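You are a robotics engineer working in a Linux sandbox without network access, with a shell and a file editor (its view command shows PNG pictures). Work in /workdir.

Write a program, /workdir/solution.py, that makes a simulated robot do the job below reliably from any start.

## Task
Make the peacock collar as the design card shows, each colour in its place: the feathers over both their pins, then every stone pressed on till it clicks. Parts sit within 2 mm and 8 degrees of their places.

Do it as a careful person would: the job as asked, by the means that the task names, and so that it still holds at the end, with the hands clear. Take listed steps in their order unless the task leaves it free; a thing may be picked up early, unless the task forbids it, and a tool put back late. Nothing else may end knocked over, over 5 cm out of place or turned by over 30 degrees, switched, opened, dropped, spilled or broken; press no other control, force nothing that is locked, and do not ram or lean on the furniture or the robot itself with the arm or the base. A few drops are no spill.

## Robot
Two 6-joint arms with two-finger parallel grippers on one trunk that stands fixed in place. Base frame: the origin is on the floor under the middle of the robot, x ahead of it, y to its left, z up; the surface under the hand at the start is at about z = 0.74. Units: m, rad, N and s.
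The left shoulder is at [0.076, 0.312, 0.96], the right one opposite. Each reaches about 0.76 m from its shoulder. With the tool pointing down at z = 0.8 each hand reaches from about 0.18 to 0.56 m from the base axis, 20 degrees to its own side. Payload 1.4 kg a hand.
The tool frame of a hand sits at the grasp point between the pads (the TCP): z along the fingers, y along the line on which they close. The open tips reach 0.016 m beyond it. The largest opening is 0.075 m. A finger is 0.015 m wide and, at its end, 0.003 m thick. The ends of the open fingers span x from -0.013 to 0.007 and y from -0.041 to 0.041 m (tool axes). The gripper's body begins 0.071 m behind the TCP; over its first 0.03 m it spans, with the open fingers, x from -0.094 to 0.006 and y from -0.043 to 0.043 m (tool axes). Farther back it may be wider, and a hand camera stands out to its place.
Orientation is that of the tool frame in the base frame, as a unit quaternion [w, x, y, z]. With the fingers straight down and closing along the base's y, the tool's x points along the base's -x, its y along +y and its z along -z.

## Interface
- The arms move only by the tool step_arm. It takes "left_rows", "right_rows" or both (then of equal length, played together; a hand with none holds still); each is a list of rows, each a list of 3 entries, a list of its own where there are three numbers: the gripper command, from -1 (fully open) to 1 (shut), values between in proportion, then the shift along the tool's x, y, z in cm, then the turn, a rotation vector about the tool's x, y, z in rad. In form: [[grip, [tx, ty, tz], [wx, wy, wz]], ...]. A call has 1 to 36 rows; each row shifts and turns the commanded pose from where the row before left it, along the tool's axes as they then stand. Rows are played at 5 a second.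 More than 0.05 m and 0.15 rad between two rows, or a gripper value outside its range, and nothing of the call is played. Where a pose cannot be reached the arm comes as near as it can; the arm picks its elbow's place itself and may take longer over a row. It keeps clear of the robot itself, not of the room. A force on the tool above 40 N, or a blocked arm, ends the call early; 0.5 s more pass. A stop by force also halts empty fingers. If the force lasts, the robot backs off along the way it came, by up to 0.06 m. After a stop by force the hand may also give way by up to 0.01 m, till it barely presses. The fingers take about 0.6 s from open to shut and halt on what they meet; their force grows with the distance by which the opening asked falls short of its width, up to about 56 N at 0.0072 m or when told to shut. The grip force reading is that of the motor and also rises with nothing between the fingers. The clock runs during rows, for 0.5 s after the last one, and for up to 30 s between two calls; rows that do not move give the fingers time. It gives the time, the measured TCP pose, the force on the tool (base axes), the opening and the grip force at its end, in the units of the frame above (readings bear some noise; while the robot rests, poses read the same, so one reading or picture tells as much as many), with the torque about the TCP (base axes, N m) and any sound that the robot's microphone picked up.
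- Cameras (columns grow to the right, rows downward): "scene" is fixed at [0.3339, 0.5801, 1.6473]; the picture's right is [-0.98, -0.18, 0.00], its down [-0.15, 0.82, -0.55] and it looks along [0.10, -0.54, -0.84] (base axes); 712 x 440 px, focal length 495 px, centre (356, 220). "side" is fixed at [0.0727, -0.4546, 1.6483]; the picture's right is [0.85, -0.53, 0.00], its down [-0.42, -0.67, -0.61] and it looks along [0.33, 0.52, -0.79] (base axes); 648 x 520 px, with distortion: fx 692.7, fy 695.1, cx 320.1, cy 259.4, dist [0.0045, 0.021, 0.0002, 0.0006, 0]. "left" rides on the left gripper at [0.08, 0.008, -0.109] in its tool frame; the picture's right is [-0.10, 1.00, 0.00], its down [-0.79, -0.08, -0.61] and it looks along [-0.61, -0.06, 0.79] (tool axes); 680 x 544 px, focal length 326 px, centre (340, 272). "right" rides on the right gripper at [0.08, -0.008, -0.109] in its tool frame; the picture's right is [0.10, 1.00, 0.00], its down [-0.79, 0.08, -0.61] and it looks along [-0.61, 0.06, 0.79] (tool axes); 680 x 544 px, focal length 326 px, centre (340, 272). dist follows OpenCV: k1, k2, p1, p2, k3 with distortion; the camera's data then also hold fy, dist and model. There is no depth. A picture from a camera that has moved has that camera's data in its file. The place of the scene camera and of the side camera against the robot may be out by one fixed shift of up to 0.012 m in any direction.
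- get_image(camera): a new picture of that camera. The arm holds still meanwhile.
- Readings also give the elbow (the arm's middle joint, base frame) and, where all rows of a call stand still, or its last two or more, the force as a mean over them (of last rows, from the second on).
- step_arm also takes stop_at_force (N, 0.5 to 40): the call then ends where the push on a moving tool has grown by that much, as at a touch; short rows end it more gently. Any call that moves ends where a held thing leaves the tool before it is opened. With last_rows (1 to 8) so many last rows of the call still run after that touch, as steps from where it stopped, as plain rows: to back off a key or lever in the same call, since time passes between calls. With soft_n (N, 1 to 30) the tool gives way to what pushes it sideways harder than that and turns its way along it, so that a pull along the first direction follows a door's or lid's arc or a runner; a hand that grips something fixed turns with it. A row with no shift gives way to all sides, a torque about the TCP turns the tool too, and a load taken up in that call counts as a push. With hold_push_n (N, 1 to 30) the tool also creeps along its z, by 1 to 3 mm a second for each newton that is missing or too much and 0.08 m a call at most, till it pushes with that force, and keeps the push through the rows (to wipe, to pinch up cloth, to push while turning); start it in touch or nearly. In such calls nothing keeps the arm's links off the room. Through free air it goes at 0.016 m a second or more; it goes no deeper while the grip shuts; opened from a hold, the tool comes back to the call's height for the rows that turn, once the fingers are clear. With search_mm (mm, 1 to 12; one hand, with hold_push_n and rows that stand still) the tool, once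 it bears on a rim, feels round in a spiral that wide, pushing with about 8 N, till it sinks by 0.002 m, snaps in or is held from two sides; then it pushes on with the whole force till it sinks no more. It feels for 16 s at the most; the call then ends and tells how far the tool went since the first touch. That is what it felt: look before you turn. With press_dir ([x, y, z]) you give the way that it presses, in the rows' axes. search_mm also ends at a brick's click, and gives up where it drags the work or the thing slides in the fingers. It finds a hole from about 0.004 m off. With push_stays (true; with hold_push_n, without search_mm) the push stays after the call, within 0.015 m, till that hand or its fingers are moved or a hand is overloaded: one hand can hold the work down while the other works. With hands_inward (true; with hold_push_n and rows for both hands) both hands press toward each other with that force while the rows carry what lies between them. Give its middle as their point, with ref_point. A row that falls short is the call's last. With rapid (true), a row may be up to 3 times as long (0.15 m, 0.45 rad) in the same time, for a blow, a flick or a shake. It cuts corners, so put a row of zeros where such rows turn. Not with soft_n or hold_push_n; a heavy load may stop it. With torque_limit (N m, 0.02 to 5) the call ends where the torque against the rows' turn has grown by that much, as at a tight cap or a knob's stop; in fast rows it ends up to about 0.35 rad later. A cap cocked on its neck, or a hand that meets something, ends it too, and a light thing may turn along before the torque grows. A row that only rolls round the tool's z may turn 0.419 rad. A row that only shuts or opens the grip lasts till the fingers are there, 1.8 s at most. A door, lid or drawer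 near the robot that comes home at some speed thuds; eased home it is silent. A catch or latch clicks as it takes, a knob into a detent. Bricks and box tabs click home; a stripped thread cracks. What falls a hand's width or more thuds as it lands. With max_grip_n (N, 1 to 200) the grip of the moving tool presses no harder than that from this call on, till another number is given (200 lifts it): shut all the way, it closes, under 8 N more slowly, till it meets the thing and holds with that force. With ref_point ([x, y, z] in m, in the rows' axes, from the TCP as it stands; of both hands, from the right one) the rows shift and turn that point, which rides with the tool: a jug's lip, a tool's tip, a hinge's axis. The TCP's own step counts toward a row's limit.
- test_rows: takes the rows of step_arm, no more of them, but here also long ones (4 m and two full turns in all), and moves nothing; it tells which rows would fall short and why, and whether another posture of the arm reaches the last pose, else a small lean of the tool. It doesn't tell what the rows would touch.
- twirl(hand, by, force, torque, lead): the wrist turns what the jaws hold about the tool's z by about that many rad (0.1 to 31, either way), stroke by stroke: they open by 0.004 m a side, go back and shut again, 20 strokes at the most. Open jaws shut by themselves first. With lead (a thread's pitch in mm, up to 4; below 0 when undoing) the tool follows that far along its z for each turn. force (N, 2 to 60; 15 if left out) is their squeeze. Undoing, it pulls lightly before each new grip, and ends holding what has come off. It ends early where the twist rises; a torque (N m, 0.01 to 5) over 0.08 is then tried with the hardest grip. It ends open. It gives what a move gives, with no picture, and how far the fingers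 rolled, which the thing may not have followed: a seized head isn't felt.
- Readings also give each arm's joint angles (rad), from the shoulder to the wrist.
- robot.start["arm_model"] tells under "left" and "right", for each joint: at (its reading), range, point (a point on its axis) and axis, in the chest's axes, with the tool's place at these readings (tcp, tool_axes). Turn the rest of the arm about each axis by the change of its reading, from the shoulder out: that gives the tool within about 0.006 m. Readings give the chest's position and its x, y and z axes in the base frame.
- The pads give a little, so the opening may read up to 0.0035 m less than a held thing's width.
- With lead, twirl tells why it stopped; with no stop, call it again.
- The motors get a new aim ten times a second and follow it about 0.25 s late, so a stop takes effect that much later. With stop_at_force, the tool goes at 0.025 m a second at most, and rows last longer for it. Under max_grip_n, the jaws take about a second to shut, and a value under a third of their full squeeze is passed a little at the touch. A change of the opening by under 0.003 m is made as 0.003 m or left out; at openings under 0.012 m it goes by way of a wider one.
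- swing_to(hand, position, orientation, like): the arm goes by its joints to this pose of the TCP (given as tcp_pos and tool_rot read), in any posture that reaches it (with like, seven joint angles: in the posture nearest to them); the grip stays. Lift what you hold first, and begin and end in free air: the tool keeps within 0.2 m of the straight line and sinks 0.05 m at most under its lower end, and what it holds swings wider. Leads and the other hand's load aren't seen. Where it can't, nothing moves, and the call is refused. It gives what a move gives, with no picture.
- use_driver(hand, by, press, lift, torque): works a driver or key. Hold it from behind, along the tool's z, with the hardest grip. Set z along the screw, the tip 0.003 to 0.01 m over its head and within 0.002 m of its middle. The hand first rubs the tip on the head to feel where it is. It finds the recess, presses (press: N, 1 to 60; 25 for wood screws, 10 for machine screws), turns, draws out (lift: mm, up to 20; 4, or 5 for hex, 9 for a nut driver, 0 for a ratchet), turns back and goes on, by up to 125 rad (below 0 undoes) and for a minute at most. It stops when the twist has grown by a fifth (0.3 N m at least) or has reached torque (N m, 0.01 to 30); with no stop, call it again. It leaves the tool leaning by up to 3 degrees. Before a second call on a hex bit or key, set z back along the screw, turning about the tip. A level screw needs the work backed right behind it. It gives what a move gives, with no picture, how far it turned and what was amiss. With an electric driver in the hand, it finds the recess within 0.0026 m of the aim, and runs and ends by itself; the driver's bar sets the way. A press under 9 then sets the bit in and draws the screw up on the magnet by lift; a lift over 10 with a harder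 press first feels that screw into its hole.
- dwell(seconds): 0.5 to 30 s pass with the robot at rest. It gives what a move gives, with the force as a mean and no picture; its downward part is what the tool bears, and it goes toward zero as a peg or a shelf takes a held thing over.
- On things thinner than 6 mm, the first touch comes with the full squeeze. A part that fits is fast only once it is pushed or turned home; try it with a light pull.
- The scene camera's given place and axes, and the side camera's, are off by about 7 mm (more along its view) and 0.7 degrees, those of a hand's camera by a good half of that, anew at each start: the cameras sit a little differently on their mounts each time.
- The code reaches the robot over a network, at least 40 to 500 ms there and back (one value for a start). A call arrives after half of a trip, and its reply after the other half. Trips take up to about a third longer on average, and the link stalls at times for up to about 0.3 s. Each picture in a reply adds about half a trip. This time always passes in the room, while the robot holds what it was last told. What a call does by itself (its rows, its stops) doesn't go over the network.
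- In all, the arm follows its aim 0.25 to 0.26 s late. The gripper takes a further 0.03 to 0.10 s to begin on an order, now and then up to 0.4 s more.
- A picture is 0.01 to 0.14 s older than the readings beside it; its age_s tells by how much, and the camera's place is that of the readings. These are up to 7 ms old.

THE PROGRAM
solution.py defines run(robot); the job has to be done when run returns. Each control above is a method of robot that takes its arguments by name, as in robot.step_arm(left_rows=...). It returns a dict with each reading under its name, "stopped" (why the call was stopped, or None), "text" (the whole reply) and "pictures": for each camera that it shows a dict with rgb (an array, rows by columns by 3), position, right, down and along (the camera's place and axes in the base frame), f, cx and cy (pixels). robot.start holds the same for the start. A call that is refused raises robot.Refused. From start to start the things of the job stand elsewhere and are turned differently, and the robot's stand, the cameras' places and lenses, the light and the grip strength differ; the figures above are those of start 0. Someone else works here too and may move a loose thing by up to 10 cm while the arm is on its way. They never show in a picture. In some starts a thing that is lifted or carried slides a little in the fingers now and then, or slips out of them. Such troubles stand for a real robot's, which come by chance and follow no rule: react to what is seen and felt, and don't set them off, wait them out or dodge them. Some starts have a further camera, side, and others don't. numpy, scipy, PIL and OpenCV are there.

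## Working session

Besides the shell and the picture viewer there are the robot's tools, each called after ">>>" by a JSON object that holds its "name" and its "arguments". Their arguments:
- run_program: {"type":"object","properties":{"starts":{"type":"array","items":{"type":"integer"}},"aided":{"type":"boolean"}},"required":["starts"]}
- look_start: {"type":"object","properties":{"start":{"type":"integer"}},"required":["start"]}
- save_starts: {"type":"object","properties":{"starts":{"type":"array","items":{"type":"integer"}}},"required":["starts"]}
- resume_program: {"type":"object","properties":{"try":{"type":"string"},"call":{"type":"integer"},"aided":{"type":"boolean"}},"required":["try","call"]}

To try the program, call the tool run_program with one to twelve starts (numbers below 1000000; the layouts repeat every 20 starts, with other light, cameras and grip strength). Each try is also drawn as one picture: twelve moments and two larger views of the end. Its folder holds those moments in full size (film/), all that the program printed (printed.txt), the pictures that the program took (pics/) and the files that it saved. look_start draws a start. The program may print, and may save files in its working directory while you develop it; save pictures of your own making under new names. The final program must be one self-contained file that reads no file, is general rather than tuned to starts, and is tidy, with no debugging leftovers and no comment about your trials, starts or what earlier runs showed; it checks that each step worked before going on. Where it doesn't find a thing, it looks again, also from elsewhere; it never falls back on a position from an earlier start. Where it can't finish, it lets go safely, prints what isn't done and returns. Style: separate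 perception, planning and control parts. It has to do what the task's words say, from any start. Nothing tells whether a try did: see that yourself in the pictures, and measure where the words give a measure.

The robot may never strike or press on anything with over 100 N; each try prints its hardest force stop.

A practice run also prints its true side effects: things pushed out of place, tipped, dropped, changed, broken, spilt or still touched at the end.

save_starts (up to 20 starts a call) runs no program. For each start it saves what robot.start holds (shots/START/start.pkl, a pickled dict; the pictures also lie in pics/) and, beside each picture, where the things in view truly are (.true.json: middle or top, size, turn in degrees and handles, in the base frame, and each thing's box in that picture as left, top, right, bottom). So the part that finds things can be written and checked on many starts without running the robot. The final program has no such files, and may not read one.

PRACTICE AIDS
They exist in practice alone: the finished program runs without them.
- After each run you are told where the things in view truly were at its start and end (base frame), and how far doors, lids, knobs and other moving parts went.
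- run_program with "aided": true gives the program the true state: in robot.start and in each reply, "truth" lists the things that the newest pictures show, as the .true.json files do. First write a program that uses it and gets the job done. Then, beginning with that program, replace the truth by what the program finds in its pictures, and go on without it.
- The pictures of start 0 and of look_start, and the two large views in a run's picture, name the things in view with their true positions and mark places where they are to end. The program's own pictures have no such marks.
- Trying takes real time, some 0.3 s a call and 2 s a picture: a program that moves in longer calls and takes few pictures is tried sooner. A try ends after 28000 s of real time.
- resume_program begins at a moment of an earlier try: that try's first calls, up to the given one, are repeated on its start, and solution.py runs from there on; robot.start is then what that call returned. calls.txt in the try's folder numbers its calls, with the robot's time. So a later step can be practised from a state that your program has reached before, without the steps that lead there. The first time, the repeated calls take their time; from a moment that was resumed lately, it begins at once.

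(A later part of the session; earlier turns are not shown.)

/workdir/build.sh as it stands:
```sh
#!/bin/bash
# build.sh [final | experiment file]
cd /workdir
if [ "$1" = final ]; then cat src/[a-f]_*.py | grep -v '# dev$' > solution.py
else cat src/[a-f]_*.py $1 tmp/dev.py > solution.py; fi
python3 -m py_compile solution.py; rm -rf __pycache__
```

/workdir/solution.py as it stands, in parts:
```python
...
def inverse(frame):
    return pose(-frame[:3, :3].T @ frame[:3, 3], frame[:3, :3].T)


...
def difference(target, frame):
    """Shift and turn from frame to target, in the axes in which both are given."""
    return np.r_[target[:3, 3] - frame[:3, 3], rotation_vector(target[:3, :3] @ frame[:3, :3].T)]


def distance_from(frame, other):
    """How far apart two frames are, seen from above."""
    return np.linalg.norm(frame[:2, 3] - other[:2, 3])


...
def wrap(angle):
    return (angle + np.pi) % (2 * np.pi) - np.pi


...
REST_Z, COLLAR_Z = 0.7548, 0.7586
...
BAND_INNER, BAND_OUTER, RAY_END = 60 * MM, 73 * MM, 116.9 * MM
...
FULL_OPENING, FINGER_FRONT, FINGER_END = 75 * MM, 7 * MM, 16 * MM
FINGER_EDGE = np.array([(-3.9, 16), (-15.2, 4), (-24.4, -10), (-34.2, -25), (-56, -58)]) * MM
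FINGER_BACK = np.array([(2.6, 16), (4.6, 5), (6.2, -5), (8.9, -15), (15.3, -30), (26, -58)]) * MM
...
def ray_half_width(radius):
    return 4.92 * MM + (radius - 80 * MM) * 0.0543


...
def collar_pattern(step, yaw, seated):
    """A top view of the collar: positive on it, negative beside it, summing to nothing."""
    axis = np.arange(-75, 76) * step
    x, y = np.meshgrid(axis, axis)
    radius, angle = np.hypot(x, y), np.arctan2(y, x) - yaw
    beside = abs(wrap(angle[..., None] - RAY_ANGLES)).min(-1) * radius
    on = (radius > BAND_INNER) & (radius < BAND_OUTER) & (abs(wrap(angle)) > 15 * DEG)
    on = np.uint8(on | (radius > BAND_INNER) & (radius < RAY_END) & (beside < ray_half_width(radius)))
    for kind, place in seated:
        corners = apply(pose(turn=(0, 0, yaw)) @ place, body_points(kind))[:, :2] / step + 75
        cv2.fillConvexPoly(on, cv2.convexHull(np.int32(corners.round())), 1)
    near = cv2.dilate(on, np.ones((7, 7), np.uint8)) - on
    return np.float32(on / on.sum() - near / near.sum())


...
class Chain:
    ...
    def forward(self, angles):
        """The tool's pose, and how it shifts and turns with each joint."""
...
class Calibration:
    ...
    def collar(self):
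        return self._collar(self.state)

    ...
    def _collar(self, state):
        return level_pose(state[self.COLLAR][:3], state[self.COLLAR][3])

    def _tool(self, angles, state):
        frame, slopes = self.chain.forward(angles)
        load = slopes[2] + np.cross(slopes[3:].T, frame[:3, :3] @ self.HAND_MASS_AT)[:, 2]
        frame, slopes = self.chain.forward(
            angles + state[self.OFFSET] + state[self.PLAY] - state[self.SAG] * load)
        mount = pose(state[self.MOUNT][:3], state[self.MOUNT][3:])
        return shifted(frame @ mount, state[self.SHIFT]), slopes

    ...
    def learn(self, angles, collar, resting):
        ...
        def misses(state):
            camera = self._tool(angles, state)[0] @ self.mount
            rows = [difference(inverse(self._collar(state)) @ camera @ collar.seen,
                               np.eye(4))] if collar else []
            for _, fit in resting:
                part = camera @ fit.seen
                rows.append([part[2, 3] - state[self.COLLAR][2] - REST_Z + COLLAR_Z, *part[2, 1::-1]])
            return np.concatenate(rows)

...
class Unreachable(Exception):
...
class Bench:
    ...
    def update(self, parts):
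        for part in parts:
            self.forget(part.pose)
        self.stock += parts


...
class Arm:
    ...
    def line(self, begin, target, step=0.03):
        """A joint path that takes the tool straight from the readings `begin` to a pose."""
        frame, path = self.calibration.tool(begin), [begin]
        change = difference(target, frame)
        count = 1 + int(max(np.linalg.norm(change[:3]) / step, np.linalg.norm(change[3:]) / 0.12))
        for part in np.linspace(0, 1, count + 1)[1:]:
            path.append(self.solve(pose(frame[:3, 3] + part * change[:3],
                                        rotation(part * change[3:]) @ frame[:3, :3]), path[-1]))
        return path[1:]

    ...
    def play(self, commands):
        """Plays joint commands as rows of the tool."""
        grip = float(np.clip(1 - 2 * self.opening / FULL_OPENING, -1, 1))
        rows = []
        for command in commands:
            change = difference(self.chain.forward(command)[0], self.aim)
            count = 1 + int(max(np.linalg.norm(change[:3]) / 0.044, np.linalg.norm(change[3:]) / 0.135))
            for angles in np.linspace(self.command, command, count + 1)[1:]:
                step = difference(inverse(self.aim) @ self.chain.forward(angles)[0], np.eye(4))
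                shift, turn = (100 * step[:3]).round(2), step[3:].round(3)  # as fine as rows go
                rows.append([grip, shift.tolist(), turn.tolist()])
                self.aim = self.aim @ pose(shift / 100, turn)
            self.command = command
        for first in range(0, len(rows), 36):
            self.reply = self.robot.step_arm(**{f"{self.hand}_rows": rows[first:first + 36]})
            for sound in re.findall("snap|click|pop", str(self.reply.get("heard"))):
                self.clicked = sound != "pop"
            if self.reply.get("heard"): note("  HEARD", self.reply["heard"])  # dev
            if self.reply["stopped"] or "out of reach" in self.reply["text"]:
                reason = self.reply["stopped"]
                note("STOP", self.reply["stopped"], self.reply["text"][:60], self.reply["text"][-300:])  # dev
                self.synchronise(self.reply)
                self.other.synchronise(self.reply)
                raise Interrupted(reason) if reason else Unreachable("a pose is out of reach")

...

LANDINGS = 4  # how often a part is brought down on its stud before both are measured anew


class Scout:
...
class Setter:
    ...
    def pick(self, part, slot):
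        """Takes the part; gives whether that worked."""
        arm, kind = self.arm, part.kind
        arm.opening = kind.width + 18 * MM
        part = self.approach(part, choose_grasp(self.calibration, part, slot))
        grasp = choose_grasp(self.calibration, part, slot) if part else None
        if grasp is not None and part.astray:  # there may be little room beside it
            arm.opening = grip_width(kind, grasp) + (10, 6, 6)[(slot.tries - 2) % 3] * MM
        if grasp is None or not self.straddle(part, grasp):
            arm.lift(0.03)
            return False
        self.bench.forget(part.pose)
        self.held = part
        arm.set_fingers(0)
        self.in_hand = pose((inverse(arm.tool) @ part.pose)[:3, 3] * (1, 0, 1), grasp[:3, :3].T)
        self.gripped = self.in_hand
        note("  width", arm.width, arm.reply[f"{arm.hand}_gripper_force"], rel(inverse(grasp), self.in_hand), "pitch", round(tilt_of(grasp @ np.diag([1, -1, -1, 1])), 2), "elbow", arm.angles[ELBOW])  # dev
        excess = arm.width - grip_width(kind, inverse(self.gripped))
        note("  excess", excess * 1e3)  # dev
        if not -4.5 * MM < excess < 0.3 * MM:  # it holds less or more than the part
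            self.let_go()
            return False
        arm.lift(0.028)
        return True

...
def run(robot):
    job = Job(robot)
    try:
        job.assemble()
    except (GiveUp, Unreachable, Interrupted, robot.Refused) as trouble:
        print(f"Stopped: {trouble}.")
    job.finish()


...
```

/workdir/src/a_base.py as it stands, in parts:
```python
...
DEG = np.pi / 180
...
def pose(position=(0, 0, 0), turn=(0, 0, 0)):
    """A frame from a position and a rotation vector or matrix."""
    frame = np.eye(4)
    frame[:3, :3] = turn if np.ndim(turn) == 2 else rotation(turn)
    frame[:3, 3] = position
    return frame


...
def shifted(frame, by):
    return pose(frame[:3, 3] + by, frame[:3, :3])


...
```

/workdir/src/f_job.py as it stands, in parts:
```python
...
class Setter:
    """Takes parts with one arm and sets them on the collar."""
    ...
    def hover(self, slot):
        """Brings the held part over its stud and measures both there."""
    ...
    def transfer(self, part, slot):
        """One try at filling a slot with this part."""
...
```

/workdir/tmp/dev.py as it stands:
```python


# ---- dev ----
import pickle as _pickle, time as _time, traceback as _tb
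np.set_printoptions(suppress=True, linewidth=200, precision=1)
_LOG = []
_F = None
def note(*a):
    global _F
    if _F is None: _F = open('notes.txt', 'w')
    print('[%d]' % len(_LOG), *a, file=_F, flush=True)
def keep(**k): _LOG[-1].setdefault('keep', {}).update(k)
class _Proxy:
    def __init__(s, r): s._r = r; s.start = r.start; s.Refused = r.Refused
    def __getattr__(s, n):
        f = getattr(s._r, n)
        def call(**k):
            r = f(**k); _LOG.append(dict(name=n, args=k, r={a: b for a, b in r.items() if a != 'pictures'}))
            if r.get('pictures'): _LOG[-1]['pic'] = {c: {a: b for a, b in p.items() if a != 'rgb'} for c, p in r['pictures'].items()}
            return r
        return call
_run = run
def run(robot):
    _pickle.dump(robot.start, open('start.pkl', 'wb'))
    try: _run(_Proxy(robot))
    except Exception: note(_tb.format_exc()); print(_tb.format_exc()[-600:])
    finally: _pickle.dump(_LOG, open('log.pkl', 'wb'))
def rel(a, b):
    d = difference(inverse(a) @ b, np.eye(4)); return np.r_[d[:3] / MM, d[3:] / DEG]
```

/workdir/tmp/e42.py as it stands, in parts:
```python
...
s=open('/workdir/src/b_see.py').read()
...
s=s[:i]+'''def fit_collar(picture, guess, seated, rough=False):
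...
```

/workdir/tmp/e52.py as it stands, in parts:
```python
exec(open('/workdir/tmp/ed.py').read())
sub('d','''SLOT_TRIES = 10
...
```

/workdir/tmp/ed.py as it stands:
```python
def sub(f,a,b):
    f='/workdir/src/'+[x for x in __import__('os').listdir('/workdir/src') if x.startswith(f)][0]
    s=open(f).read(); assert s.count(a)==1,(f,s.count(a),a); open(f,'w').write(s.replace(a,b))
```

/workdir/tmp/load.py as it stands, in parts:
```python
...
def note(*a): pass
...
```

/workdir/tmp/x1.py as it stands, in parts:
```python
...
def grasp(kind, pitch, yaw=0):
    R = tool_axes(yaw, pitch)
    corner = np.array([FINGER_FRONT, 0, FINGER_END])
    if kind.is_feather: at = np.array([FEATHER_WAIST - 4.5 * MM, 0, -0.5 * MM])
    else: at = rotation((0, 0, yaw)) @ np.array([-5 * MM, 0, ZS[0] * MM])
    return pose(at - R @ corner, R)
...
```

```bash
cd /workdir && cat > tmp/x35.py <<'EOF'


class Job(Job):
    def __init__(self,robot):
        super().__init__(robot)
        job=self;count=[0];hover=Setter.hover;transfer=Setter.transfer;rng=np.random.default_rng(int(robot.start['pictures']['left']['rgb'].sum()%1000))
        hov=[0]
        def h2(s,slot):
            hov[0]+=1
            if hov[0] in (3,14):
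                a=rng.uniform(0,6.28);d=0.08*np.array([0.5*np.cos(a),np.sin(a)]);y=rng.uniform(-.25,.25);note('SHIFT collar',d*1e3,y/DEG)
                for t in job.setters:
                    c=t.calibration;c.state[18:20]+=d;c.state[21]+=y
            hover(s,slot)
        def t2(s,part,slot):
            count[0]+=1
            if count[0] in (6,16):
                a=rng.uniform(0,6.28);d=0.08*np.array([0.5*np.cos(a),np.sin(a),0]);note('SHIFT stock',d*1e3)
                for p in s.bench.stock:
                    if p.pose[1,3]*s.arm.side>0.05 and (count[0]==6 or p is part): p.pose=shifted(p.pose,d)
            transfer(s,part,slot)
        Setter.hover=h2;Setter.transfer=t2
EOF
./build.sh tmp/x35.py
```

```text
(no output)
```

>>> {"name": "run_program", "arguments": {"starts": [6,17,18,19]}}

```text
start 6: the program ran to its end; ended at 633 s after 417 calls; force stops 0; side effects: none; picture: runs/030_start6/film.png
truly, at the start (base frame, m): large feather drop middle [0.316, -0.219, 0.758], turned -180.0 degrees; feather drop middle [0.459, 0.233, 0.758], turned 178.0 degrees; feather drop middle [0.46, -0.316, 0.758], turned -180.0 degrees; feather drop middle [0.463, 0.338, 0.758], turned 178.0 degrees; feather drop middle [0.46, -0.211, 0.758], turned -180.0 degrees; feather drop middle [0.457, 0.183, 0.758], turned 178.0 degrees; feather drop middle [0.46, -0.367, 0.758], turned -180.0 degrees; feather drop middle [0.461, 0.287, 0.758], turned 178.0 degrees; feather drop middle [0.46, -0.262, 0.758], turned -180.0 degrees; snap stone middle [0.363, 0.239, 0.76], turned 88.0 degrees; snap stone middle [0.306, 0.191, 0.76], turned 88.0 degrees; snap stone middle [0.364, -0.314, 0.76], turned 90.0 degrees; snap stone middle [0.309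, 0.286, 0.76], turned 88.0 degrees; snap stone middle [0.309, -0.364, 0.76], turned 90.0 degrees; snap stone middle [0.361, 0.189, 0.76], turned 88.0 degrees; snap stone middle [0.309, -0.269, 0.76], turned 90.0 degrees
truly, at the end (base frame, m): large feather drop middle [0.295, -0.013, 0.762], turned 178.0 degrees; feather drop middle [0.365, 0.077, 0.762], turned 111.0 degrees; feather drop middle [0.31, -0.054, 0.762], turned -156.0 degrees; feather drop middle [0.333, 0.057, 0.762], turned 133.0 degrees; feather drop middle [0.33, -0.084, 0.762], turned -135.0 degrees; feather drop middle [0.311, 0.027, 0.762], turned 154.0 degrees; feather drop middle [0.362, -0.106, 0.762], turned -112.0 degrees; feather drop middle [0.402, 0.084, 0.762], turned 89.0 degrees; feather drop middle [0.399, -0.114, 0.762], turned -92.0 degrees; snap stone middle [0.292, -0.013, 0.771], turned 45.0 degrees; snap stone middle [0.302, 0.031, 0.771], turned 64.0 degrees; snap stone middle [0.358, -0.114, 0.771], turned 126.0 degrees; snap stone middle [0.327, 0.064, 0.771], turned 49.0 degrees; snap stone middle [0.324, -0.091, 0.771], turned 145.0 degrees; snap stone middle [0.362, 0.086, 0.771], turned 73.0 degrees; snap stone middle [0.301, -0.057, 0.771], turned 129.0 degrees
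The collar is finished.

start 17: the program ran to its end; ended at 732 s after 412 calls; force stops 0; side effects: none; picture: runs/030_start17/film.png
truly, at the start (base frame, m): large feather drop middle [0.364, -0.272, 0.758], turned 173.0 degrees; feather drop middle [0.477, 0.191, 0.758], turned 177.0 degrees; feather drop middle [0.496, -0.385, 0.758], turned 173.0 degrees; feather drop middle [0.483, 0.296, 0.758], turned 177.0 degrees; feather drop middle [0.508, -0.281, 0.758], turned 173.0 degrees; feather drop middle [0.474, 0.14, 0.758], turned 177.0 degrees; feather drop middle [0.49, -0.436, 0.758], turned 173.0 degrees; feather drop middle [0.48, 0.245, 0.758], turned 177.0 degrees; feather drop middle [0.502, -0.331, 0.758], turned 173.0 degrees; snap stone middle [0.381, 0.199, 0.76], turned 87.0 degrees; snap stone middle [0.323, 0.152, 0.76], turned 87.0 degrees; snap stone middle [0.4, -0.372, 0.76], turned 83.0 degrees; snap stone middle [0.329, 0.247, 0.76], turned 87.0 degrees; snap stone middle [0.34, -0.415, 0.76], turned 83.0 degrees; snap stone middle [0.378, 0.149, 0.76], turned 87.0 degrees; snap stone middle [0.351, -0.321, 0.76], turned 83.0 degrees
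truly, at the end (base frame, m): large feather drop middle [0.345, -0.062, 0.762], turned 179.0 degrees; feather drop middle [0.415, 0.027, 0.762], turned 110.0 degrees; feather drop middle [0.359, -0.103, 0.762], turned -157.0 degrees; feather drop middle [0.383, 0.008, 0.762], turned 132.0 degrees; feather drop middle [0.38, -0.135, 0.762], turned -135.0 degrees; feather drop middle [0.361, -0.023, 0.762], turned 154.0 degrees; feather drop middle [0.411, -0.155, 0.762], turned -114.0 degrees; feather drop middle [0.452, 0.034, 0.762], turned 90.0 degrees; feather drop middle [0.448, -0.163, 0.762], turned -91.0 degrees; snap stone middle [0.342, -0.062, 0.771], turned 51.0 degrees; snap stone middle [0.352, -0.019, 0.771], turned 68.0 degrees; snap stone middle [0.407, -0.164, 0.771], turned 116.0 degrees; snap stone middle [0.377, 0.014, 0.771], turned 56.0 degrees; snap stone middle [0.373, -0.141, 0.771], turned 132.0 degrees; snap stone middle [0.412, 0.036, 0.771], turned 75.0 degrees; snap stone middle [0.35, -0.107, 0.771], turned 120.0 degrees
The collar is finished.

start 18: the program ran to its end; ended at 755 s after 404 calls; force stops 0; side effects: none; picture: runs/030_start18/film.png
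truly, at the start (base frame, m): large feather drop middle [0.285, -0.247, 0.758], turned -180.0 degrees; feather drop middle [0.432, 0.241, 0.758], turned 173.0 degrees; feather drop middle [0.429, -0.343, 0.758], turned -180.0 degrees; feather drop middle [0.444, 0.345, 0.758], turned 173.0 degrees; feather drop middle [0.428, -0.238, 0.758], turned -180.0 degrees; feather drop middle [0.427, 0.19, 0.758], turned 173.0 degrees; feather drop middle [0.429, -0.394, 0.758], turned -180.0 degrees; feather drop middle [0.439, 0.294, 0.758], turned 173.0 degrees; feather drop middle [0.428, -0.289, 0.758], turned -180.0 degrees; snap stone middle [0.337, 0.254, 0.76], turned 83.0 degrees; snap stone middle [0.277, 0.21, 0.76], turned 83.0 degrees; snap stone middle [0.332, -0.342, 0.76], turned 90.0 degrees; snap stone middle [0.287, 0.305, 0.76], turned 83.0 degrees; snap stone middle [0.278, -0.392, 0.76], turned 90.0 degrees; snap stone middle [0.331, 0.204, 0.76], turned 83.0 degrees; snap stone middle [0.277, -0.297, 0.76], turned 90.0 degrees
truly, at the end (base frame, m): large feather drop middle [0.295, -0.019, 0.762], turned -179.0 degrees; feather drop middle [0.361, 0.074, 0.762], turned 113.0 degrees; feather drop middle [0.311, -0.058, 0.762], turned -154.0 degrees; feather drop middle [0.329, 0.053, 0.762], turned 135.0 degrees; feather drop middle [0.333, -0.088, 0.762], turned -133.0 degrees; feather drop middle [0.309, 0.022, 0.762], turned 158.0 degrees; feather drop middle [0.365, -0.108, 0.762], turned -110.0 degrees; feather drop middle [0.397, 0.083, 0.762], turned 91.0 degrees; feather drop middle [0.402, -0.115, 0.762], turned -89.0 degrees; snap stone middle [0.292, -0.018, 0.771], turned 39.0 degrees; snap stone middle [0.3, 0.026, 0.771],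 turned 57.0 degrees; snap stone middle [0.362, -0.117, 0.771], turned 132.0 degrees; snap stone middle [0.323, 0.06, 0.771], turned 36.0 degrees; snap stone middle [0.326, -0.095, 0.771], turned 153.0 degrees; snap stone middle [0.357, 0.083, 0.771], turned 65.0 degrees; snap stone middle [0.302, -0.062, 0.771], turned 137.0 degrees
The collar is finished.

start 19: the program ran to its end; ended at 622 s after 399 calls; force stops 0; side effects: none; picture: runs/030_start19/film.png
truly, at the start (base frame, m): large feather drop middle [0.383, -0.226, 0.758], turned 174.0 degrees; feather drop middle [0.522, 0.24, 0.758], turned -176.0 degrees; feather drop middle [0.517, -0.336, 0.758], turned 174.0 degrees; feather drop middle [0.515, 0.345, 0.758], turned -176.0 degrees; feather drop middle [0.527, -0.232, 0.758], turned 174.0 degrees; feather drop middle [0.526, 0.189, 0.758], turned -176.0 degrees; feather drop middle [0.512, -0.387, 0.758], turned 174.0 degrees; feather drop middle [0.518, 0.294, 0.758], turned -176.0 degrees; feather drop middle [0.522, -0.282, 0.758], turned 174.0 degrees; snap stone middle [0.426, 0.235, 0.76], turned 94.0 degrees; snap stone middle [0.374, 0.182, 0.76], turned 94.0 degrees; snap stone middle [0.421, -0.325, 0.76], turned 84.0 degrees; snap stone middle [0.368, 0.276, 0.76], turned 94.0 degrees; snap stone middle [0.361, -0.369, 0.76], turned 84.0 degrees; snap stone middle [0.429, 0.186, 0.76], turned 94.0 degrees; snap stone middle [0.371, -0.275, 0.76], turned 84.0 degrees
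truly, at the end (base frame, m): large feather drop middle [0.395, -0.014, 0.762], turned -180.0 degrees; feather drop middle [0.463, 0.077, 0.762], turned 112.0 degrees; feather drop middle [0.463, -0.106, 0.762], turned -111.0 degrees; feather drop middle [0.431, 0.057, 0.762], turned 133.0 degrees; feather drop middle [0.431, -0.085, 0.762], turned -133.0 degrees; feather drop middle [0.409, 0.026, 0.762], turned 155.0 degrees; feather drop middle [0.409, -0.054, 0.762], turned -156.0 degrees; feather drop middle [0.5, 0.084, 0.762], turned 90.0 degrees; feather drop middle [0.5, -0.112, 0.762], turned -89.0 degrees; snap stone middle [0.392, -0.014, 0.771], turned 60.0 degrees; snap stone middle [0.401, 0.03, 0.771], turned 75.0 degrees; snap stone middle [0.459, -0.114, 0.771], turned 113.0 degrees; snap stone middle [0.425, 0.064, 0.771], turned 65.0 degrees; snap stone middle [0.425, -0.091, 0.771], turned 128.0 degrees; snap stone middle [0.46, 0.086, 0.771], turned 83.0 degrees; snap stone middle [0.401, -0.058, 0.771], turned 114.0 degrees
The collar is finished.
```

```bash
cd /workdir; for d in runs/030_start*; do echo $d snaps $(grep -c "HEARD.*snap" $d/notes.txt); grep "SHIFT\|try [2-9]\|INTERR\|> False\|part gone\|Trace\|no collar\|found collar" $d/notes.txt | cut -c1-110 | tail -n +3; done
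```

```text
runs/030_start17 snaps 11
[65] SHIFT collar [ 36.2 -34. ] 12.53522555420259
[67]   no collar
[69] found collar left 0.9812206572769953 418 [456.6 -63.7 758.    0.    0.   -0. ] [ 98.5 101.  100.4]
[100]   no collar
[102] found collar right 0.99 396 [447.9 -61.1 757.4   0.    0.    0.4] [ 97.   99.9 103.2]
[109] SHIFT stock [-6.9 78.8  0. ]
[112]    -> False
[112] == right green feather on ray 6 try 2 from [ 476.1 -350.2  754.4]
[115]    -> False
[115] == right green feather on ray 6 try 3 from [ 488.7 -379.2  752. ]
[132]    -> False
[132] == right teal feather on ray 7 try 2 from [ 498.3 -273.5  753.2]
[163]    -> False
[163] == right purple feather on ray 9 try 2 from [ 493.4 -324.4  753.1]
[182]    -> False
[182] == right blue stone on ray 6 try 2 from [ 353.7 -317.2  753.7]
[199] SHIFT stock [ 8.6 78.1  0. ]
[202]    -> False
[222]    -> False
[222] == right orange stone on ray 7 try 2 from [ 390.7 -338.7  753.8]
[225]    -> False
[225] == right orange stone on ray 7 try 3 from [ 341.9 -412.6  753.7]
[245]    -> False
[245] == right blue stone on ray 8 try 2 from [ 400.6 -367.6  753.6]
[271] SHIFT collar [-39.3 -15. ] -13.273220865970636
[273]   no collar
[275] found collar right 0.9917355371900827 360 [449.7 -61.3 757.3   0.    0.    0.3] [ 96.2 102.5 101.3]
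[295]   no collar
[297] found collar left 0.9943661971830986 353 [456.5 -63.9 758.1   0.    0.    0.1] [ 99.   99.9 101.1]
[347] == left teal stone on the band's left stud try 2 from [370.9 296.  754.1]
runs/030_start18 snaps 11
[65] SHIFT collar [36.6 32.2] -2.3726984298790024
[67]   no collar
[69] found collar left 0.9965277777777778 287 [394.7 -13.9 759.2   0.    0.   -0. ] [103.3 103.2  93.4]
[100]   no collar
[102] found collar right 0.9861111111111112 284 [401.7 -21.  757.2   0.    0.   -0.4] [101.7 101.7  96.6]
[109] SHIFT stock [-15.8  73.5   0. ]
[112]    -> False
[112] == right green feather on ray 6 try 2 from [ 406.2 -327.3  752.7]
[115]    -> False
[115] == right green feather on ray 6 try 3 from [ 419.8 -349.7  752.8]
[132]    -> False
[132] == right teal feather on ray 7 try 2 from [ 419.1 -244.   752.7]
[163]    -> False
[163] == right purple feather on ray 9 try 2 from [ 419.6 -295.1  753.2]
[184]    -> False
[184] == right blue stone on ray 6 try 2 from [ 279.2 -302.5  753.4]
[201] SHIFT stock [ 29.5 -54.    0. ]
[204]    -> False
[226]    -> False
[226] == right orange stone on ray 7 try 2 from [ 318.7 -324.2  753.4]
[229]    -> False
[229] == right orange stone on ray 7 try 3 from [ 277.2 -398.2  753.7]
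[250]    -> False
[250] == right blue stone on ray 8 try 2 from [ 331.6 -347.9  753.7]
[274] SHIFT collar [-34.7 -40. ] -4.743924012894069
[276]   no collar
[278] found collar right 0.996309963099631 270 [402.5 -22.3 757.5   0.    0.    0.1] [102.2 101.5  96.4]
[298]   no collar
[300] found collar left 0.9836065573770492 240 [395.7 -14.5 759.7   0.    0.    0.9] [103.8 103.   93.1]
[344] == left teal stone on the band's left stud try 2 from [318.1 353.2 756.1]
runs/030_start19 snaps 11
[63] SHIFT collar [  3.7 -79.7] 3.91295648153154
[65]   no collar
[65]   no collar
[67] found collar left 0.9672897196261683 414 [490.4 -14.3 758.    0.    0.   -0.2] [ 98.4 101.  100.6]
[98]   no collar
[98]   no collar
[100] found collar right 0.925754060324826 399 [506.8 -15.7 757.7   0.    0.    0.1] [103.9 100.2  95.8]
[107] SHIFT stock [-34.  -42.1   0. ]
[110]    -> False
[110] == right green feather on ray 6 try 2 from [ 507.6 -389.5  753.6]
[129]    -> False
[143] == right teal feather on ray 7 try 2 from [ 524.2 -233.4  752.7]
[176]    -> False
[176] == right blue stone on ray 6 try 2 from [ 377.7 -276.8  754. ]
[239] SHIFT stock [-13.9  75.    0. ]
[242]    -> False
[242] == right blue stone on ray 8 try 2 from [ 427.9 -326.3  754.1]
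[249] SHIFT collar [26.4 60.1] 12.861744045509687
[251]   no collar
[251]   no collar
[253] found collar right 0.987012987012987 380 [507.5 -15.4 757.8   0.    0.   -0.2] [104.2 100.1  95.7]
[292]   no collar
[292]   no collar
[294] found collar left 0.9853372434017595 336 [490.3 -14.2 758.3   0.    0.    0.3] [ 98.9 101.1 100. ]
runs/030_start6 snaps 11
[69] SHIFT collar [ -9.8 -77.5] 0.3696657374232479
[71]   no collar
[71]   no collar
[73] found collar left 0.9968454258675079 316 [401.2 -13.9 758.4   0.    0.    0. ] [ 96.4 101.2 102.4]
[108]   no collar
[108]   no collar
[110] found collar right 1.0 236 [390.4 -15.9 758.2   0.    0.    0.1] [ 94.5  98.8 106.6]
[117] SHIFT stock [-36.   34.7   0. ]
[120]    -> False
[120] == right green feather on ray 6 try 2 from [ 409.2 -333.4  755.4]
[123]    -> False
[123] == right green feather on ray 6 try 3 from [ 443.8 -317.5  754.1]
[140]    -> False
[140] == right teal feather on ray 7 try 2 from [ 443.4 -212.1  753.6]
[171]    -> False
[171] == right purple feather on ray 9 try 2 from [ 442.3 -263.8  752.7]
[190]    -> False
[190] == right blue stone on ray 6 try 2 from [ 303.5 -271.   755.6]
[207] SHIFT stock [-40.   -2.7   0. ]
[210]    -> False
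[210] == right teal stone on the band's right stud try 2 from [ 357.7 -270.8  755.7]
[232]    -> False
[232] == right orange stone on ray 7 try 2 from [ 322.8 -331.4  754.2]
[235]    -> False
[235] == right orange stone on ray 7 try 3 from [ 303.5 -368.   755.6]
[255]    -> False
[255] == right blue stone on ray 8 try 2 from [ 356.7 -316.4  755.6]
[285] SHIFT collar [-35.3 -37.4] -8.098941897623064
[287]   no collar
[289] found collar right 0.9961685823754789 260 [394.5 -15.7 759.3   0.    0.   -0.5] [ 93.8  99.  107.1]
[311]   no collar
[313] found collar left 0.9923954372623575 261 [402.9 -14.  758.3   0.    0.   -0.2] [ 97.7 100.3 102. ]
```

```bash
cd /workdir && cp -r src tmp/src_v7 && ./build.sh final && awk 'length>100{print FILENAME":"FNR": "length": "$0}' solution.py; cat > tmp/unused.py <<'EOF'
import ast,collections,re
s=open('/workdir/solution.py').read();t=ast.parse(s)
loads=collections.Counter();defs=set()
for n in ast.walk(t):
    if isinstance(n,ast.Name): 
        (loads.update([n.id]) if isinstance(n.ctx,ast.Load) else defs.add(n.id))
    elif isinstance(n,ast.Attribute):
        (loads.update([n.attr]) if isinstance(n.ctx,ast.Load) else defs.add(n.attr))
    elif isinstance(n,(ast.FunctionDef,ast.ClassDef)): defs.add(n.name)
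    elif isinstance(n,ast.alias): defs.add((n.asname or n.name).split('.')[0])
print('unused',sorted(d for d in defs if not loads[d]))
for f in ast.walk(t):
    if isinstance(f,ast.FunctionDef):
        used={n.id for n in ast.walk(f) if isinstance(n,ast.Name) and isinstance(n.ctx,ast.Load)}
        st={n.id for n in ast.walk(f) if isinstance(n,ast.Name) and isinstance(n.ctx,ast.Store)}|{a.arg for a in f.args.args}
        u=st-used-{'_','self'}
        if u: print(f.name,u)
import builtins
args={a.arg for n in ast.walk(t) if isinstance(n,ast.arguments) for a in n.args+[n.vararg,n.kwarg] if a}|{n.name for n in ast.walk(t) if isinstance(n,ast.ExceptHandler)}
print('undefined',{n.id for n in ast.walk(t) if isinstance(n,ast.Name) and n.id not in defs|args and not hasattr(builtins,n.id)})
EOF
python3 tmp/unused.py; wc -l solution.py
```

```text
solution.py:349: 101:     return (np.c_[FINGER_EDGE[:, 0], np.full(len(FINGER_EDGE), side * width / 2), FINGER_EDGE[:, 1]],
solution.py:614: 102:     on = np.uint8(on | (radius > BAND_INNER) & (radius < RAY_END) & (beside < ray_half_width(radius)))
solution.py:775: 101:                 return angles if np.all((angles > low + margin) & (angles < high - margin)) else None
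solution.py:799: 102:                 rows.append([part[2, 3] - state[self.COLLAR][2] - REST_Z + COLLAR_Z, *part[2, 1::-1]])
solution.py:1173: 104:             count = 1 + int(max(np.linalg.norm(change[:3]) / 0.044, np.linalg.norm(change[3:]) / 0.135))
solution.py:1208: 104:             self.heading = np.where(abs(angles - before) > 1e-3, np.sign(angles - before), self.heading)
unused ['_', '__init__', '__str__', 'run']
undefined set()
1685 solution.py
```

```bash
cd /workdir && cat > tmp/e53.py <<'EOF'
exec(open('/workdir/tmp/ed.py').read())
sub('b','''    return (np.c_[FINGER_EDGE[:, 0], np.full(len(FINGER_EDGE), side * width / 2), FINGER_EDGE[:, 1]],
            np.c_[np.full(len(FINGER_BACK), FINGER_FRONT), side * (width / 2 + FINGER_BACK[:, 0]),
                  FINGER_BACK[:, 1]])
''','''    inner = [(x, side * width / 2, z) for x, z in FINGER_EDGE]
    outer = [(FINGER_FRONT, side * (width / 2 + thickness), z) for thickness, z in FINGER_BACK]
    return np.array(inner), np.array(outer)
''')
sub('b','''    on = (radius > BAND_INNER) & (radius < BAND_OUTER) & (abs(wrap(angle)) > 15 * DEG)
    on = np.uint8(on | (radius > BAND_INNER) & (radius < RAY_END) & (beside < ray_half_width(radius)))
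''','''    band = (radius < BAND_OUTER) & (abs(wrap(angle)) > 15 * DEG)
    rays = (radius < RAY_END) & (beside < ray_half_width(radius))
    on = np.uint8((radius > BAND_INNER) & (band | rays))
''')
sub('c','''                return angles if np.all((angles > low + margin) & (angles < high - margin)) else None
''','''                return angles if np.minimum(angles - low, high - angles).min() > margin else None
''')
sub('c','''            rows = [difference(inverse(self._collar(state)) @ camera @ collar.seen,
                               np.eye(4))] if collar else []
            for _, fit in resting:
                part = camera @ fit.seen
                rows.append([part[2, 3] - state[self.COLLAR][2] - REST_Z + COLLAR_Z, *part[2, 1::-1]])
''','''            camera = inverse(self._collar(state)) @ camera
            rows = [difference(camera @ collar.seen, np.eye(4))] if collar else []
            for _, fit in resting:
                part = camera @ fit.seen
                rows.append([part[2, 3] - (REST_Z - COLLAR_Z), *part[2, 1::-1]])
''')
sub('c','''            camera = self._tool(angles, state)[0] @ self.mount
            camera = inverse(self._collar(state)) @ camera
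''','''            camera = inverse(self._collar(state)) @ self._tool(angles, state)[0] @ self.mount
''')
sub('a','''def distance_from(''','''def step_count(change, shift, turn):
    """How many steps of at most this shift and turn a change of pose takes."""
    return 1 + int(max(np.linalg.norm(change[:3]) / shift, np.linalg.norm(change[3:]) / turn))


def distance_from(''')
sub('e','''        count = 1 + int(max(np.linalg.norm(change[:3]) / step, np.linalg.norm(change[3:]) / 0.12))
        for part in np.linspace(0, 1, count + 1)[1:]:
''','''        for part in np.linspace(0, 1, step_count(change, step, 0.12) + 1)[1:]:
''')
sub('e','''            change = difference(self.chain.forward(command)[0], self.aim)
            count = 1 + int(max(np.linalg.norm(change[:3]) / 0.044, np.linalg.norm(change[3:]) / 0.135))
''','''            count = step_count(difference(self.chain.forward(command)[0], self.aim), 0.044, 0.135)
''')
sub('e','''            self.heading = np.where(abs(angles - before) > 1e-3, np.sign(angles - before), self.heading)
''','''            step = angles - before
            self.heading = np.where(abs(step) > 1e-3, np.sign(step), self.heading)
''')
sub('f','''    except (GiveUp, Unreachable, Interrupted, robot.Refused) as trouble:
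        print(f"Stopped: {trouble}.")
''','''    except Exception as trouble:  # whatever it is, the hands have to let go and clear the work
        print(f"Stopped: {trouble}.")
''')
EOF
python3 tmp/e53.py && ./build.sh final && awk 'length>100' solution.py; python3 tmp/unused.py; sed -n '/^# Planning/,/^# Control/p' solution.py | sed -n '1,22p;75,200p'
```

```text
unused ['_', '__init__', '__str__', 'run']
undefined set()
# Planning
# ======================================================================================

CARRY_Z = 0.787     # a carried part's underside, clear of the studs and of stones on them
CLEAR_Z = 0.812     # the empty hand's tool point
MOST_BEND = 2.5     # rad; an elbow bent further brings the hand against the robot's body
WRIST = (0, 0, -0.2)  # in the tool frame
LEAST_WRIST_X = 0.235  # any nearer, a low hand meets the trunk
SLOT_TRIES = 10
# The least bend of the elbow and the least and most lean of the hand, the best range first.
GRASP_RANGES = (0.95, 0.1, 0.55), (0.75, 0.1, 0.65), (0.6, 0.1, 0.7), (0.6, -0.2, 0.05)


class Unreachable(Exception):
    pass


@dataclass(eq=False)
class Slot:
    """A place on the collar and what the card shows there."""
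    name: str
    kind: Kind
def match(slots, parts, collar):
    """Pairs of a slot and a part of its kind, with the shortest ways in all."""
    ways = np.array([[np.linalg.norm((collar @ slot.place - part.pose)[:3, 3]) ** 2
                      + 100 * (part.kind != slot.kind) for part in parts] for slot in slots])
    pairs = zip(*linear_sum_assignment(ways.reshape(len(slots), len(parts))))
    return [(slots[i], parts[j]) for i, j in pairs if slots[i].kind == parts[j].kind]


def is_on_form(frame, collar):
    return distance_from(collar, frame) < FORM_RADIUS


def is_astray(frame, collar):
    """Whether a part at this pose lies neither on a rest nor flat on the form."""
    on_rest = (distance_from(collar, frame) > RAY_END + 30 * MM
               and abs(frame[2, 3] - collar[2, 3] + COLLAR_Z - REST_Z) < 3.5 * MM)
    return tilt_of(frame) > 6 * DEG or not (on_rest or is_on_form(frame, collar))


def form_spot(part, collar):
    """Where on the form a part is laid down between two grips, turned toward straight ahead."""
    x, yaw = -0.01 if part.kind.is_feather else -0.03, yaw_of(part.pose)
    return level_pose(apply(collar, (x, 0, 0)), yaw - np.clip(yaw, -70 * DEG, 70 * DEG))


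def tool_axes(yaw, pitch):
    """Fingers down and leaning forward by `pitch`, with the camera looking along `yaw`."""
    return rotation((0, 0, yaw)) @ rotation((0, -pitch, 0)) @ np.diag([-1.0, 1, -1])


def grasp_pose(kind, pitch):
    """The tool in the part's frame. A feather is taken where it is widest; a stone so high on
    its rim that the fingers stay off what lies below it, also when the collar gives."""
    middle = (FEATHER_WAIST, 0, 0) if kind.is_feather else (0, 0, 2.9 * MM)
    corner = middle + np.array([6.5 * pitch - 5, 0, 11 * max(-pitch, 0)]) * MM
    axes = tool_axes(0, pitch)
    return pose(corner - axes @ (FINGER_FRONT, 0, FINGER_END), axes)


def facing(calibration, kind, frame):
    """The frame to work in. A round stone's is level, as low as its lower edge, and turned away
    from the arm's shoulder."""
    if kind.is_feather:
        return frame
    x, y, _ = frame[:3, 3] - calibration.chain.points[0]
    return level_pose(frame[:3, 3] - STONE_RADIUS * np.sin(tilt_of(frame)) * UP, np.arctan2(y, x))


def grip_width(kind, grasp):
    """How wide a part is where the fingers of this grasp meet it."""
    if not kind.is_feather:
        return kind.width
    corners = np.insert(FEATHER_EDGES[kind.large], 2, FEATHER_HEIGHT / 2, axis=1)
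    edge = np.linspace(corners[:-1], corners[1:], 30).reshape(-1, 3)
    x, y, _ = apply(inverse(grasp), np.r_[edge, edge * (1, -1, 1)]).T
    between = y[abs(x) < FINGER_FRONT]
    return np.ptp(between) if len(between) else 0


def elbow_bend(calibration, target):
    """How far the elbow is still bent at this pose and above it; 0 if out of reach."""
    bends = []
    for height in (0, 0.045):
        angles = calibration.solve(shifted(target, height * UP), calibration.chain.start, 0.08)
        bends.append(0 if angles is None or angles[ELBOW] > MOST_BEND else angles[ELBOW])
    return min(bends)


def leans(least, most, wish):
    return sorted(np.arange(least, most + 0.01, 0.05), key=lambda pitch: abs(pitch - wish))


def plan_grasp(calibration, kind, frames, wish, offset=pose()):
    """A grasp with which the arm reaches a part in all these frames, leaning about as wished;
    None if there is none."""
    frames = [facing(calibration, kind, frame) for frame in frames]
    for bend, least, most in GRASP_RANGES:
        for pitch in leans(least, most, wish):
            grasp = offset @ grasp_pose(kind, pitch)
            if all(apply(frame @ grasp, WRIST)[0] > LEAST_WRIST_X
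                   and elbow_bend(calibration, frame @ grasp) > bend for frame in frames):
                return grasp
    return None


def rescue_grasp(calibration, part, tries):
    """A grasp that brings a fallen part to the form. As a rim or a rest may be in the way, it is
    another one each time: a feather by its waist, its ends or its neck, a stone from various
    sides. Near the collar the fingers stay higher, lest they catch it."""
    kind, collar = part.kind, calibration.collar
    if kind.is_feather:
        grips = (0, 0), (FEATHER_MIDDLE, 90), (FEATHER_MIDDLE, -90), (FEATHER_NECK, 0)
        offsets = [level_pose((x, 0, MM), turn * DEG) for x, turn in grips]
    else:
        offsets = [level_pose(-2 * MM * UP, turn * DEG) for turn in (0, 75, -75, 40, -40)]
    rise = 0
    if distance_from(collar, part.pose) < RAY_END + kind.width:
        rise = np.clip(collar[2, 3] + MM - part.pose[2, 3], 0, 2.5 * MM)
    frames = part.pose, form_spot(part, collar)
    grasps = (plan_grasp(calibration, kind, frames, 0.1, shifted(offset, rise * UP))
              for offset in np.roll(offsets, 2 - tries, axis=0))
    return next((grasp for grasp in grasps
                 if grasp is not None and grip_width(kind, grasp) < FULL_OPENING), None)


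def choose_grasp(calibration, part, slot):
    """Upright at first; later tries lean more, for other views of the part and the collar."""
    if part.astray:
        return rescue_grasp(calibration, part, slot.tries)
    frames = part.pose, calibration.collar @ slot.place
    return plan_grasp(calibration, part.kind, frames, 0.1 + 0.15 * (slot.tries // 2 % 3))


def plan_release(calibration, part, grasp):
    """Where to lay a held part down, and the tool against it there. A feather from a rest goes
    back; anything else goes to the form, where it settles level."""
    spot = form_spot(part, calibration.collar)
    if part.kind.is_feather:
        return spot if part.astray else part.pose, grasp
    release = plan_grasp(calibration, part.kind, [spot], np.pi - tilt_of(grasp))
    return (part.pose, grasp) if release is None else (spot, release)


def viewpoint(calibration, aim, distance, yaw=0.0, pitch=0.1):
    """A pose in reach from which the camera has `aim` clear of the fingers."""
    spot = calibration.mount[:3, 3] + distance * np.array([-np.sin(0.26), 0, np.cos(0.26)])
```

```bash
cd /workdir && cat > tmp/e54.py <<'EOF'
exec(open('/workdir/tmp/ed.py').read())
sub('f','''        self.in_hand = pose((inverse(arm.tool) @ part.pose)[:3, 3] * (1, 0, 1), grasp[:3, :3].T)
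        self.gripped = self.in_hand
''','''        x, _, z = (inverse(arm.tool) @ part.pose)[:3, 3]
        planned = inverse(grasp)  # the shutting fingers centre the part and square it
        self.gripped = self.in_hand = pose((x, planned[1, 3], z), planned[:3, :3])
''')
sub('d','''CARRY_Z = 0.787     # a carried part's underside, clear of the studs and of stones on them
CLEAR_Z = 0.812     # the empty hand's tool point
MOST_BEND = 2.5     # rad; an elbow bent further brings the hand against the robot's body
WRIST = (0, 0, -0.2)  # in the tool frame
LEAST_WRIST_X = 0.235  # any nearer, a low hand meets the trunk
SLOT_TRIES = 10
''','''CARRY_Z = 0.787         # a carried part's underside, clear of the studs and of stones on them
CLEAR_Z = 0.812         # the empty hand's tool point
MOST_BEND = 2.5         # rad; an elbow bent further brings the hand against the robot's body
WRIST = (0, 0, -0.2)    # in the tool frame
LEAST_WRIST_X = 0.235   # any nearer, a low hand meets the trunk
''')
sub('f','''LANDINGS = 4  # how often a part is brought down on its stud before both are measured anew
''','''LANDINGS = 4     # how often a part is brought down on its stud before both are measured anew
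SLOT_TRIES = 10  # how often a part is gone for before its slot is given up
''')
sub('d','''class Unreachable(Exception):
    pass
''','''class Unreachable(Exception):
    """The arm cannot take a pose."""
''')
sub('d','''        return spot if part.astray else part.pose, grasp
''','''        return (spot if part.astray else part.pose), grasp
''')
EOF
python3 tmp/e54.py && ./build.sh final && awk 'length>100' solution.py; python3 tmp/unused.py; grep -n "note(\|keep(\|# dev\|open(" solution.py; ls runs/027_start90008 runs/027_start90008/film | head -40; grep -n "left the tool\|snap" runs/027_start90008/calls.txt | head -5; sed -n 1,4p runs/027_start90008/calls.txt | cut -c1-300; cp -r src tmp/src_v8
```

```text
unused ['_', '__init__', '__str__', 'run']
undefined set()
runs/027_start90008:
calls.txt
film
film.png
log.pkl
notes.txt
pics
printed.txt
solution.py
start.pkl

runs/027_start90008/film:
00_0s.png
01_31s.png
02_64s.png
03_91s.png
04_116s.png
05_148s.png
06_200s.png
07_252s.png
08_314s.png
09_390s.png
10_483s.png
11_572s.png
1 4.7 s step_arm
2 8.8 s step_arm
3 8.9 s get_image
4 12.5 s step_arm
```

```bash
cd /workdir && sed -n '/^class Setter/,$p' solution.py
```

```text
class Setter:
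    """Takes parts with one arm and sets them on the collar."""

    def __init__(self, scout):
        self.scout, self.arm, self.bench = scout, scout.arm, scout.bench
        self.calibration = scout.calibration
        self.held = None        # the part in the hand, with the pose that it was taken from
        self.gripped = self.in_hand = None  # its pose in the tool frame, at first and now

    # ---- taking a part ----

    def approach(self, part, grasp):
        """Brings the open hand over the part; gives it as seen from there, or None."""
        frame = facing(self.calibration, part.kind, part.pose)
        self.arm.move(shifted(frame @ grasp, 0.03 * UP), CLEAR_Z)
        picture = self.arm.look()
        self.bench.forget(part.pose)
        for other in self.scout.note_parts(picture, part.pose[:3, 3], (0.12, 0.12)):
            if distance_from(part.pose, other.pose) < 12 * MM:
                return other if other.kind == part.kind else None
        fit = fit_lying(picture, part.kind, part.pose, MM)  # in the hand's shadow colours fade
        return replace(part, pose=picture.camera @ fit.seen) if fit and fit.share > 0.9 else None

    def straddle(self, part, grasp):
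        """Brings the fingers down on both sides of the part; gives whether they are there."""
        arm, kind, expected = self.arm, part.kind, part.pose
        tolerance = (3, 3, 5) if part.astray else (3.5, 4, 1.3) if kind.is_feather else (2, 3, 0.9)
        for attempt in range(2 if part.astray else 6):
            arm.move(facing(self.calibration, kind, part.pose) @ grasp, height=0.018)
            picture = arm.look()
            fit = fit_lying(picture, kind, expected, 0.7 * MM)
            if fit is None:
                return False
            part.pose = picture.camera @ fit.seen
            miss = (inverse(facing(self.calibration, kind, part.pose)) @ arm.tool - grasp)[:3, 3]
            if np.all(abs(miss) < np.multiply(tolerance, max(1, attempt / 3) * MM)):
                return True
        return False

    def pick(self, part, slot):
        """Takes the part; gives whether that worked."""
        arm, kind = self.arm, part.kind
        arm.opening = kind.width + 18 * MM
        part = self.approach(part, choose_grasp(self.calibration, part, slot))
        grasp = choose_grasp(self.calibration, part, slot) if part else None
        if grasp is not None and part.astray:  # there may be little room beside it
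            arm.opening = grip_width(kind, grasp) + (10, 6, 6)[(slot.tries - 2) % 3] * MM
        if grasp is None or not self.straddle(part, grasp):
            arm.lift(0.03)
            return False
        self.bench.forget(part.pose)
        self.held = part
        arm.set_fingers(0)
        x, _, z = (inverse(arm.tool) @ part.pose)[:3, 3]
        planned = inverse(grasp)  # the shutting fingers centre the part and square it
        self.gripped = self.in_hand = pose((x, planned[1, 3], z), planned[:3, :3])
        excess = arm.width - grip_width(kind, inverse(self.gripped))
        if not -4.5 * MM < excess < 0.3 * MM:  # it holds less or more than the part
            self.let_go()
            return False
        arm.lift(0.028)
        return True

    def let_go(self):
        self.arm.set_fingers(grip_width(self.held.kind, inverse(self.gripped)) + 8 * MM)
        self.held = None
        self.arm.lift(0.028)

    def put_down(self):
        """Lays the held part down, to be taken anew. A stone that has clicked would lift the
        collar, so it stays."""
        if self.held is None:
            return
        if not (self.arm.is_empty or self.arm.clicked):
            kind = self.held.kind
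            spot, grasp = plan_release(self.calibration, self.held, inverse(self.gripped))
            self.bench.update([Part(kind, spot)])
            with contextlib.suppress(Interrupted, Unreachable):
                self.arm.move(shifted(facing(self.calibration, kind, spot) @ grasp, -MM * UP),
                              CLEAR_Z, touching=True)
        self.let_go()

    # ---- putting it on ----

    def look_past(self):
        """Measures the held part anew, as it may have slid; gives the picture with it masked."""
        if self.arm.is_empty:
            raise Interrupted("the hand is empty")
        picture, kind, mount = self.arm.look(), self.held.kind, self.calibration.mount
        guess = self.in_hand if kind.is_feather else self.gripped
        if fit := fit_held(picture, kind, inverse(mount) @ guess):
            self.in_hand = mount @ fit.seen
        picture.hidden = picture.covered([outline(picture, kind, inverse(mount) @ self.in_hand)], 3)
        return picture

    def hover(self, slot):
        """Brings the held part over its stud and measures both there."""
        for _ in range(2):
            frame = shifted(self.scout.seat(slot), (slot.stud + 7 * MM) * UP)
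            target = frame @ inverse(self.in_hand)
            self.arm.move(target, CARRY_Z + target[2, 3] - frame[2, 3])
            if self.scout.track_collar(self.look_past()):
                return
            self.scout.find_collar()
        raise Interrupted("the collar is not clear to see")

    def land(self, slot, lead):
        """Lowers the held part onto its seat, aiming off by `lead`. Gives how it then lies
        against the seat; None if the collar is not seen."""
        seat = self.scout.seat(slot)
        self.arm.move(seat @ pose((*lead, -1.5 * MM)) @ inverse(self.in_hand),
                      height=slot.stud + 8 * MM, touching=True)
        fit = self.scout.see_collar(self.look_past())
        if fit is None:
            return None
        tool = self.calibration.collar @ inverse(self.calibration.mount @ fit.seen)
        return inverse(seat) @ tool @ self.in_hand

    def thread(self, slot, gap):
        """Puts the held part over its stud, down to this gap; gives whether that worked. The
        joints stick and slip, so a part that misses is just lifted and lowered again."""
        self.hover(slot)
        lead = np.zeros(2)
        for landing in range(1, LANDINGS + 1):
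            off = self.land(slot, lead)
            if self.arm.clicked or off is None:
                return self.arm.clicked
            ends = apply(off, [(0, 0, 0), (HOLE_SPACING * slot.kind.is_feather, 0, 0)])
            if ends[:, 2].max() < gap and np.linalg.norm(ends[0, :2]) < 5 * MM:
                return True
            lead -= off[:2, 3] / (landing + 1)
        return False

    def place(self, slot):
        """Lays a feather on its slot, or presses a stone on; gives whether that worked."""
        is_feather = slot.kind.is_feather
        gaps = (3.2, 3.2, 3.2, 3.2) if is_feather else (2.3, 2.7, 3.1)
        threaded = not self.held.astray and any(self.thread(slot, gap * MM) for gap in gaps)
        if threaded and not is_feather:
            self.arm.press(PRESS_FORCES[:2 + slot.tries])
        if self.arm.clicked or threaded and is_feather:
            self.let_go()
            return True
        self.put_down()
        return False

    def transfer(self, part, slot):
        """One try at filling a slot with this part."""
        arm = self.arm
        slot.tries += 1
        arm.clicked, spot = False, None
        try:
            slot.filled = self.pick(part, slot) and self.place(slot)
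        except (Interrupted, Unreachable) as trouble:
            slot.filled, spot = arm.clicked, arm.tool[:3, 3]
            self.put_down()
        slot.fastened |= arm.clicked
        if not slot.filled:
            self.bench.strayed.add(part.kind)
        if spot is not None:
            self.scout.survey(spot, 0.22)


class Job:
    """The order of the work. One arm works at a time; the other one is parked."""

    def __init__(self, robot):
        self.robot, self.bench = robot, Bench()
        self.setters, self.setter = [], None

    def use(self, setter):
        if self.setter not in (None, setter):
            self.setter.arm.park()
        self.setter = setter
        return setter.scout

    def prepare(self):
        arms = [Arm(self.robot, hand) for hand in HANDS]
        for arm, other in zip(arms, arms[::-1]):
            arm.other = other
            arm.measure_camera()
            self.setters.append(Setter(Scout(arm, self.bench)))
        self.setter = self.setters[0]
        for setter in self.setters[::-1]:
            scout = self.use(setter)
            scout.calibrate()
            self.bench.slots = self.bench.slots or slots_of(scout.read_card())
            scout.survey_side()

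    def next_move(self, slots):
        """The setter, part and slot to go on with: first what lies on the form or astray, then
        each arm's own side, from the middle outward."""
        collar = self.setter.calibration.collar
        moves = [(setter, part, slot) for slot, part in match(slots, self.bench.stock, collar)
                 for setter in self.setters]

        def rank(move):
            setter, part, slot = move
            on_form = is_on_form(part.pose, collar)
            where = collar @ slot.place if on_form else part.pose
            across = (where[1, 3] - collar[1, 3]) * setter.arm.side < 0
            return (not on_form, not part.astray, across, setter is not self.setter,
                    abs(slot.place[1, 3]))

        return next(((setter, part, slot) for setter, part, slot in sorted(moves, key=rank)
                     if choose_grasp(setter.calibration, part, slot) is not None), None)

    def fill(self, name):
        while slots := self.bench.waiting(name):
            move = self.next_move(slots)
            for setter in sorted(self.setters, key=lambda setter: setter is not self.setter):
                if move is None and self.use(setter).search(slots):
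                    move = self.next_move(slots)
            if move is None:
                raise GiveUp(f"no {slots[0].kind} is to be found within reach")
            setter, part, slot = move
            if slot.tries == SLOT_TRIES:
                raise GiveUp(f"the {slot} does not go on")
            self.use(setter)
            setter.transfer(part, slot)

    def assemble(self):
        self.prepare()
        for name in ("feather", "stone"):
            while self.bench.waiting(name):
                self.fill(name)
                for slot in self.setter.scout.missing([s for s in self.bench.slots if s.filled]):
                    slot.filled = False

    def finish(self):
        """Lets go, clears the hands and tells what is left undone."""
        if self.setter:
            for step in (self.setter.put_down, self.setter.arm.park):
                with contextlib.suppress(Unreachable, Interrupted, self.robot.Refused):
                    step()
        undone = [str(slot) for slot in self.bench.slots if not slot.filled]
        if undone or not self.bench.slots:
            print("Not done:", ", ".join(undone) or "the whole collar")
        else:
            print("The collar is finished.")


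def run(robot):
    job = Job(robot)
    try:
        job.assemble()
    except Exception as trouble:  # whatever it is, the hands have to let go and clear the work
        print(f"Stopped: {trouble}.")
    job.finish()
```

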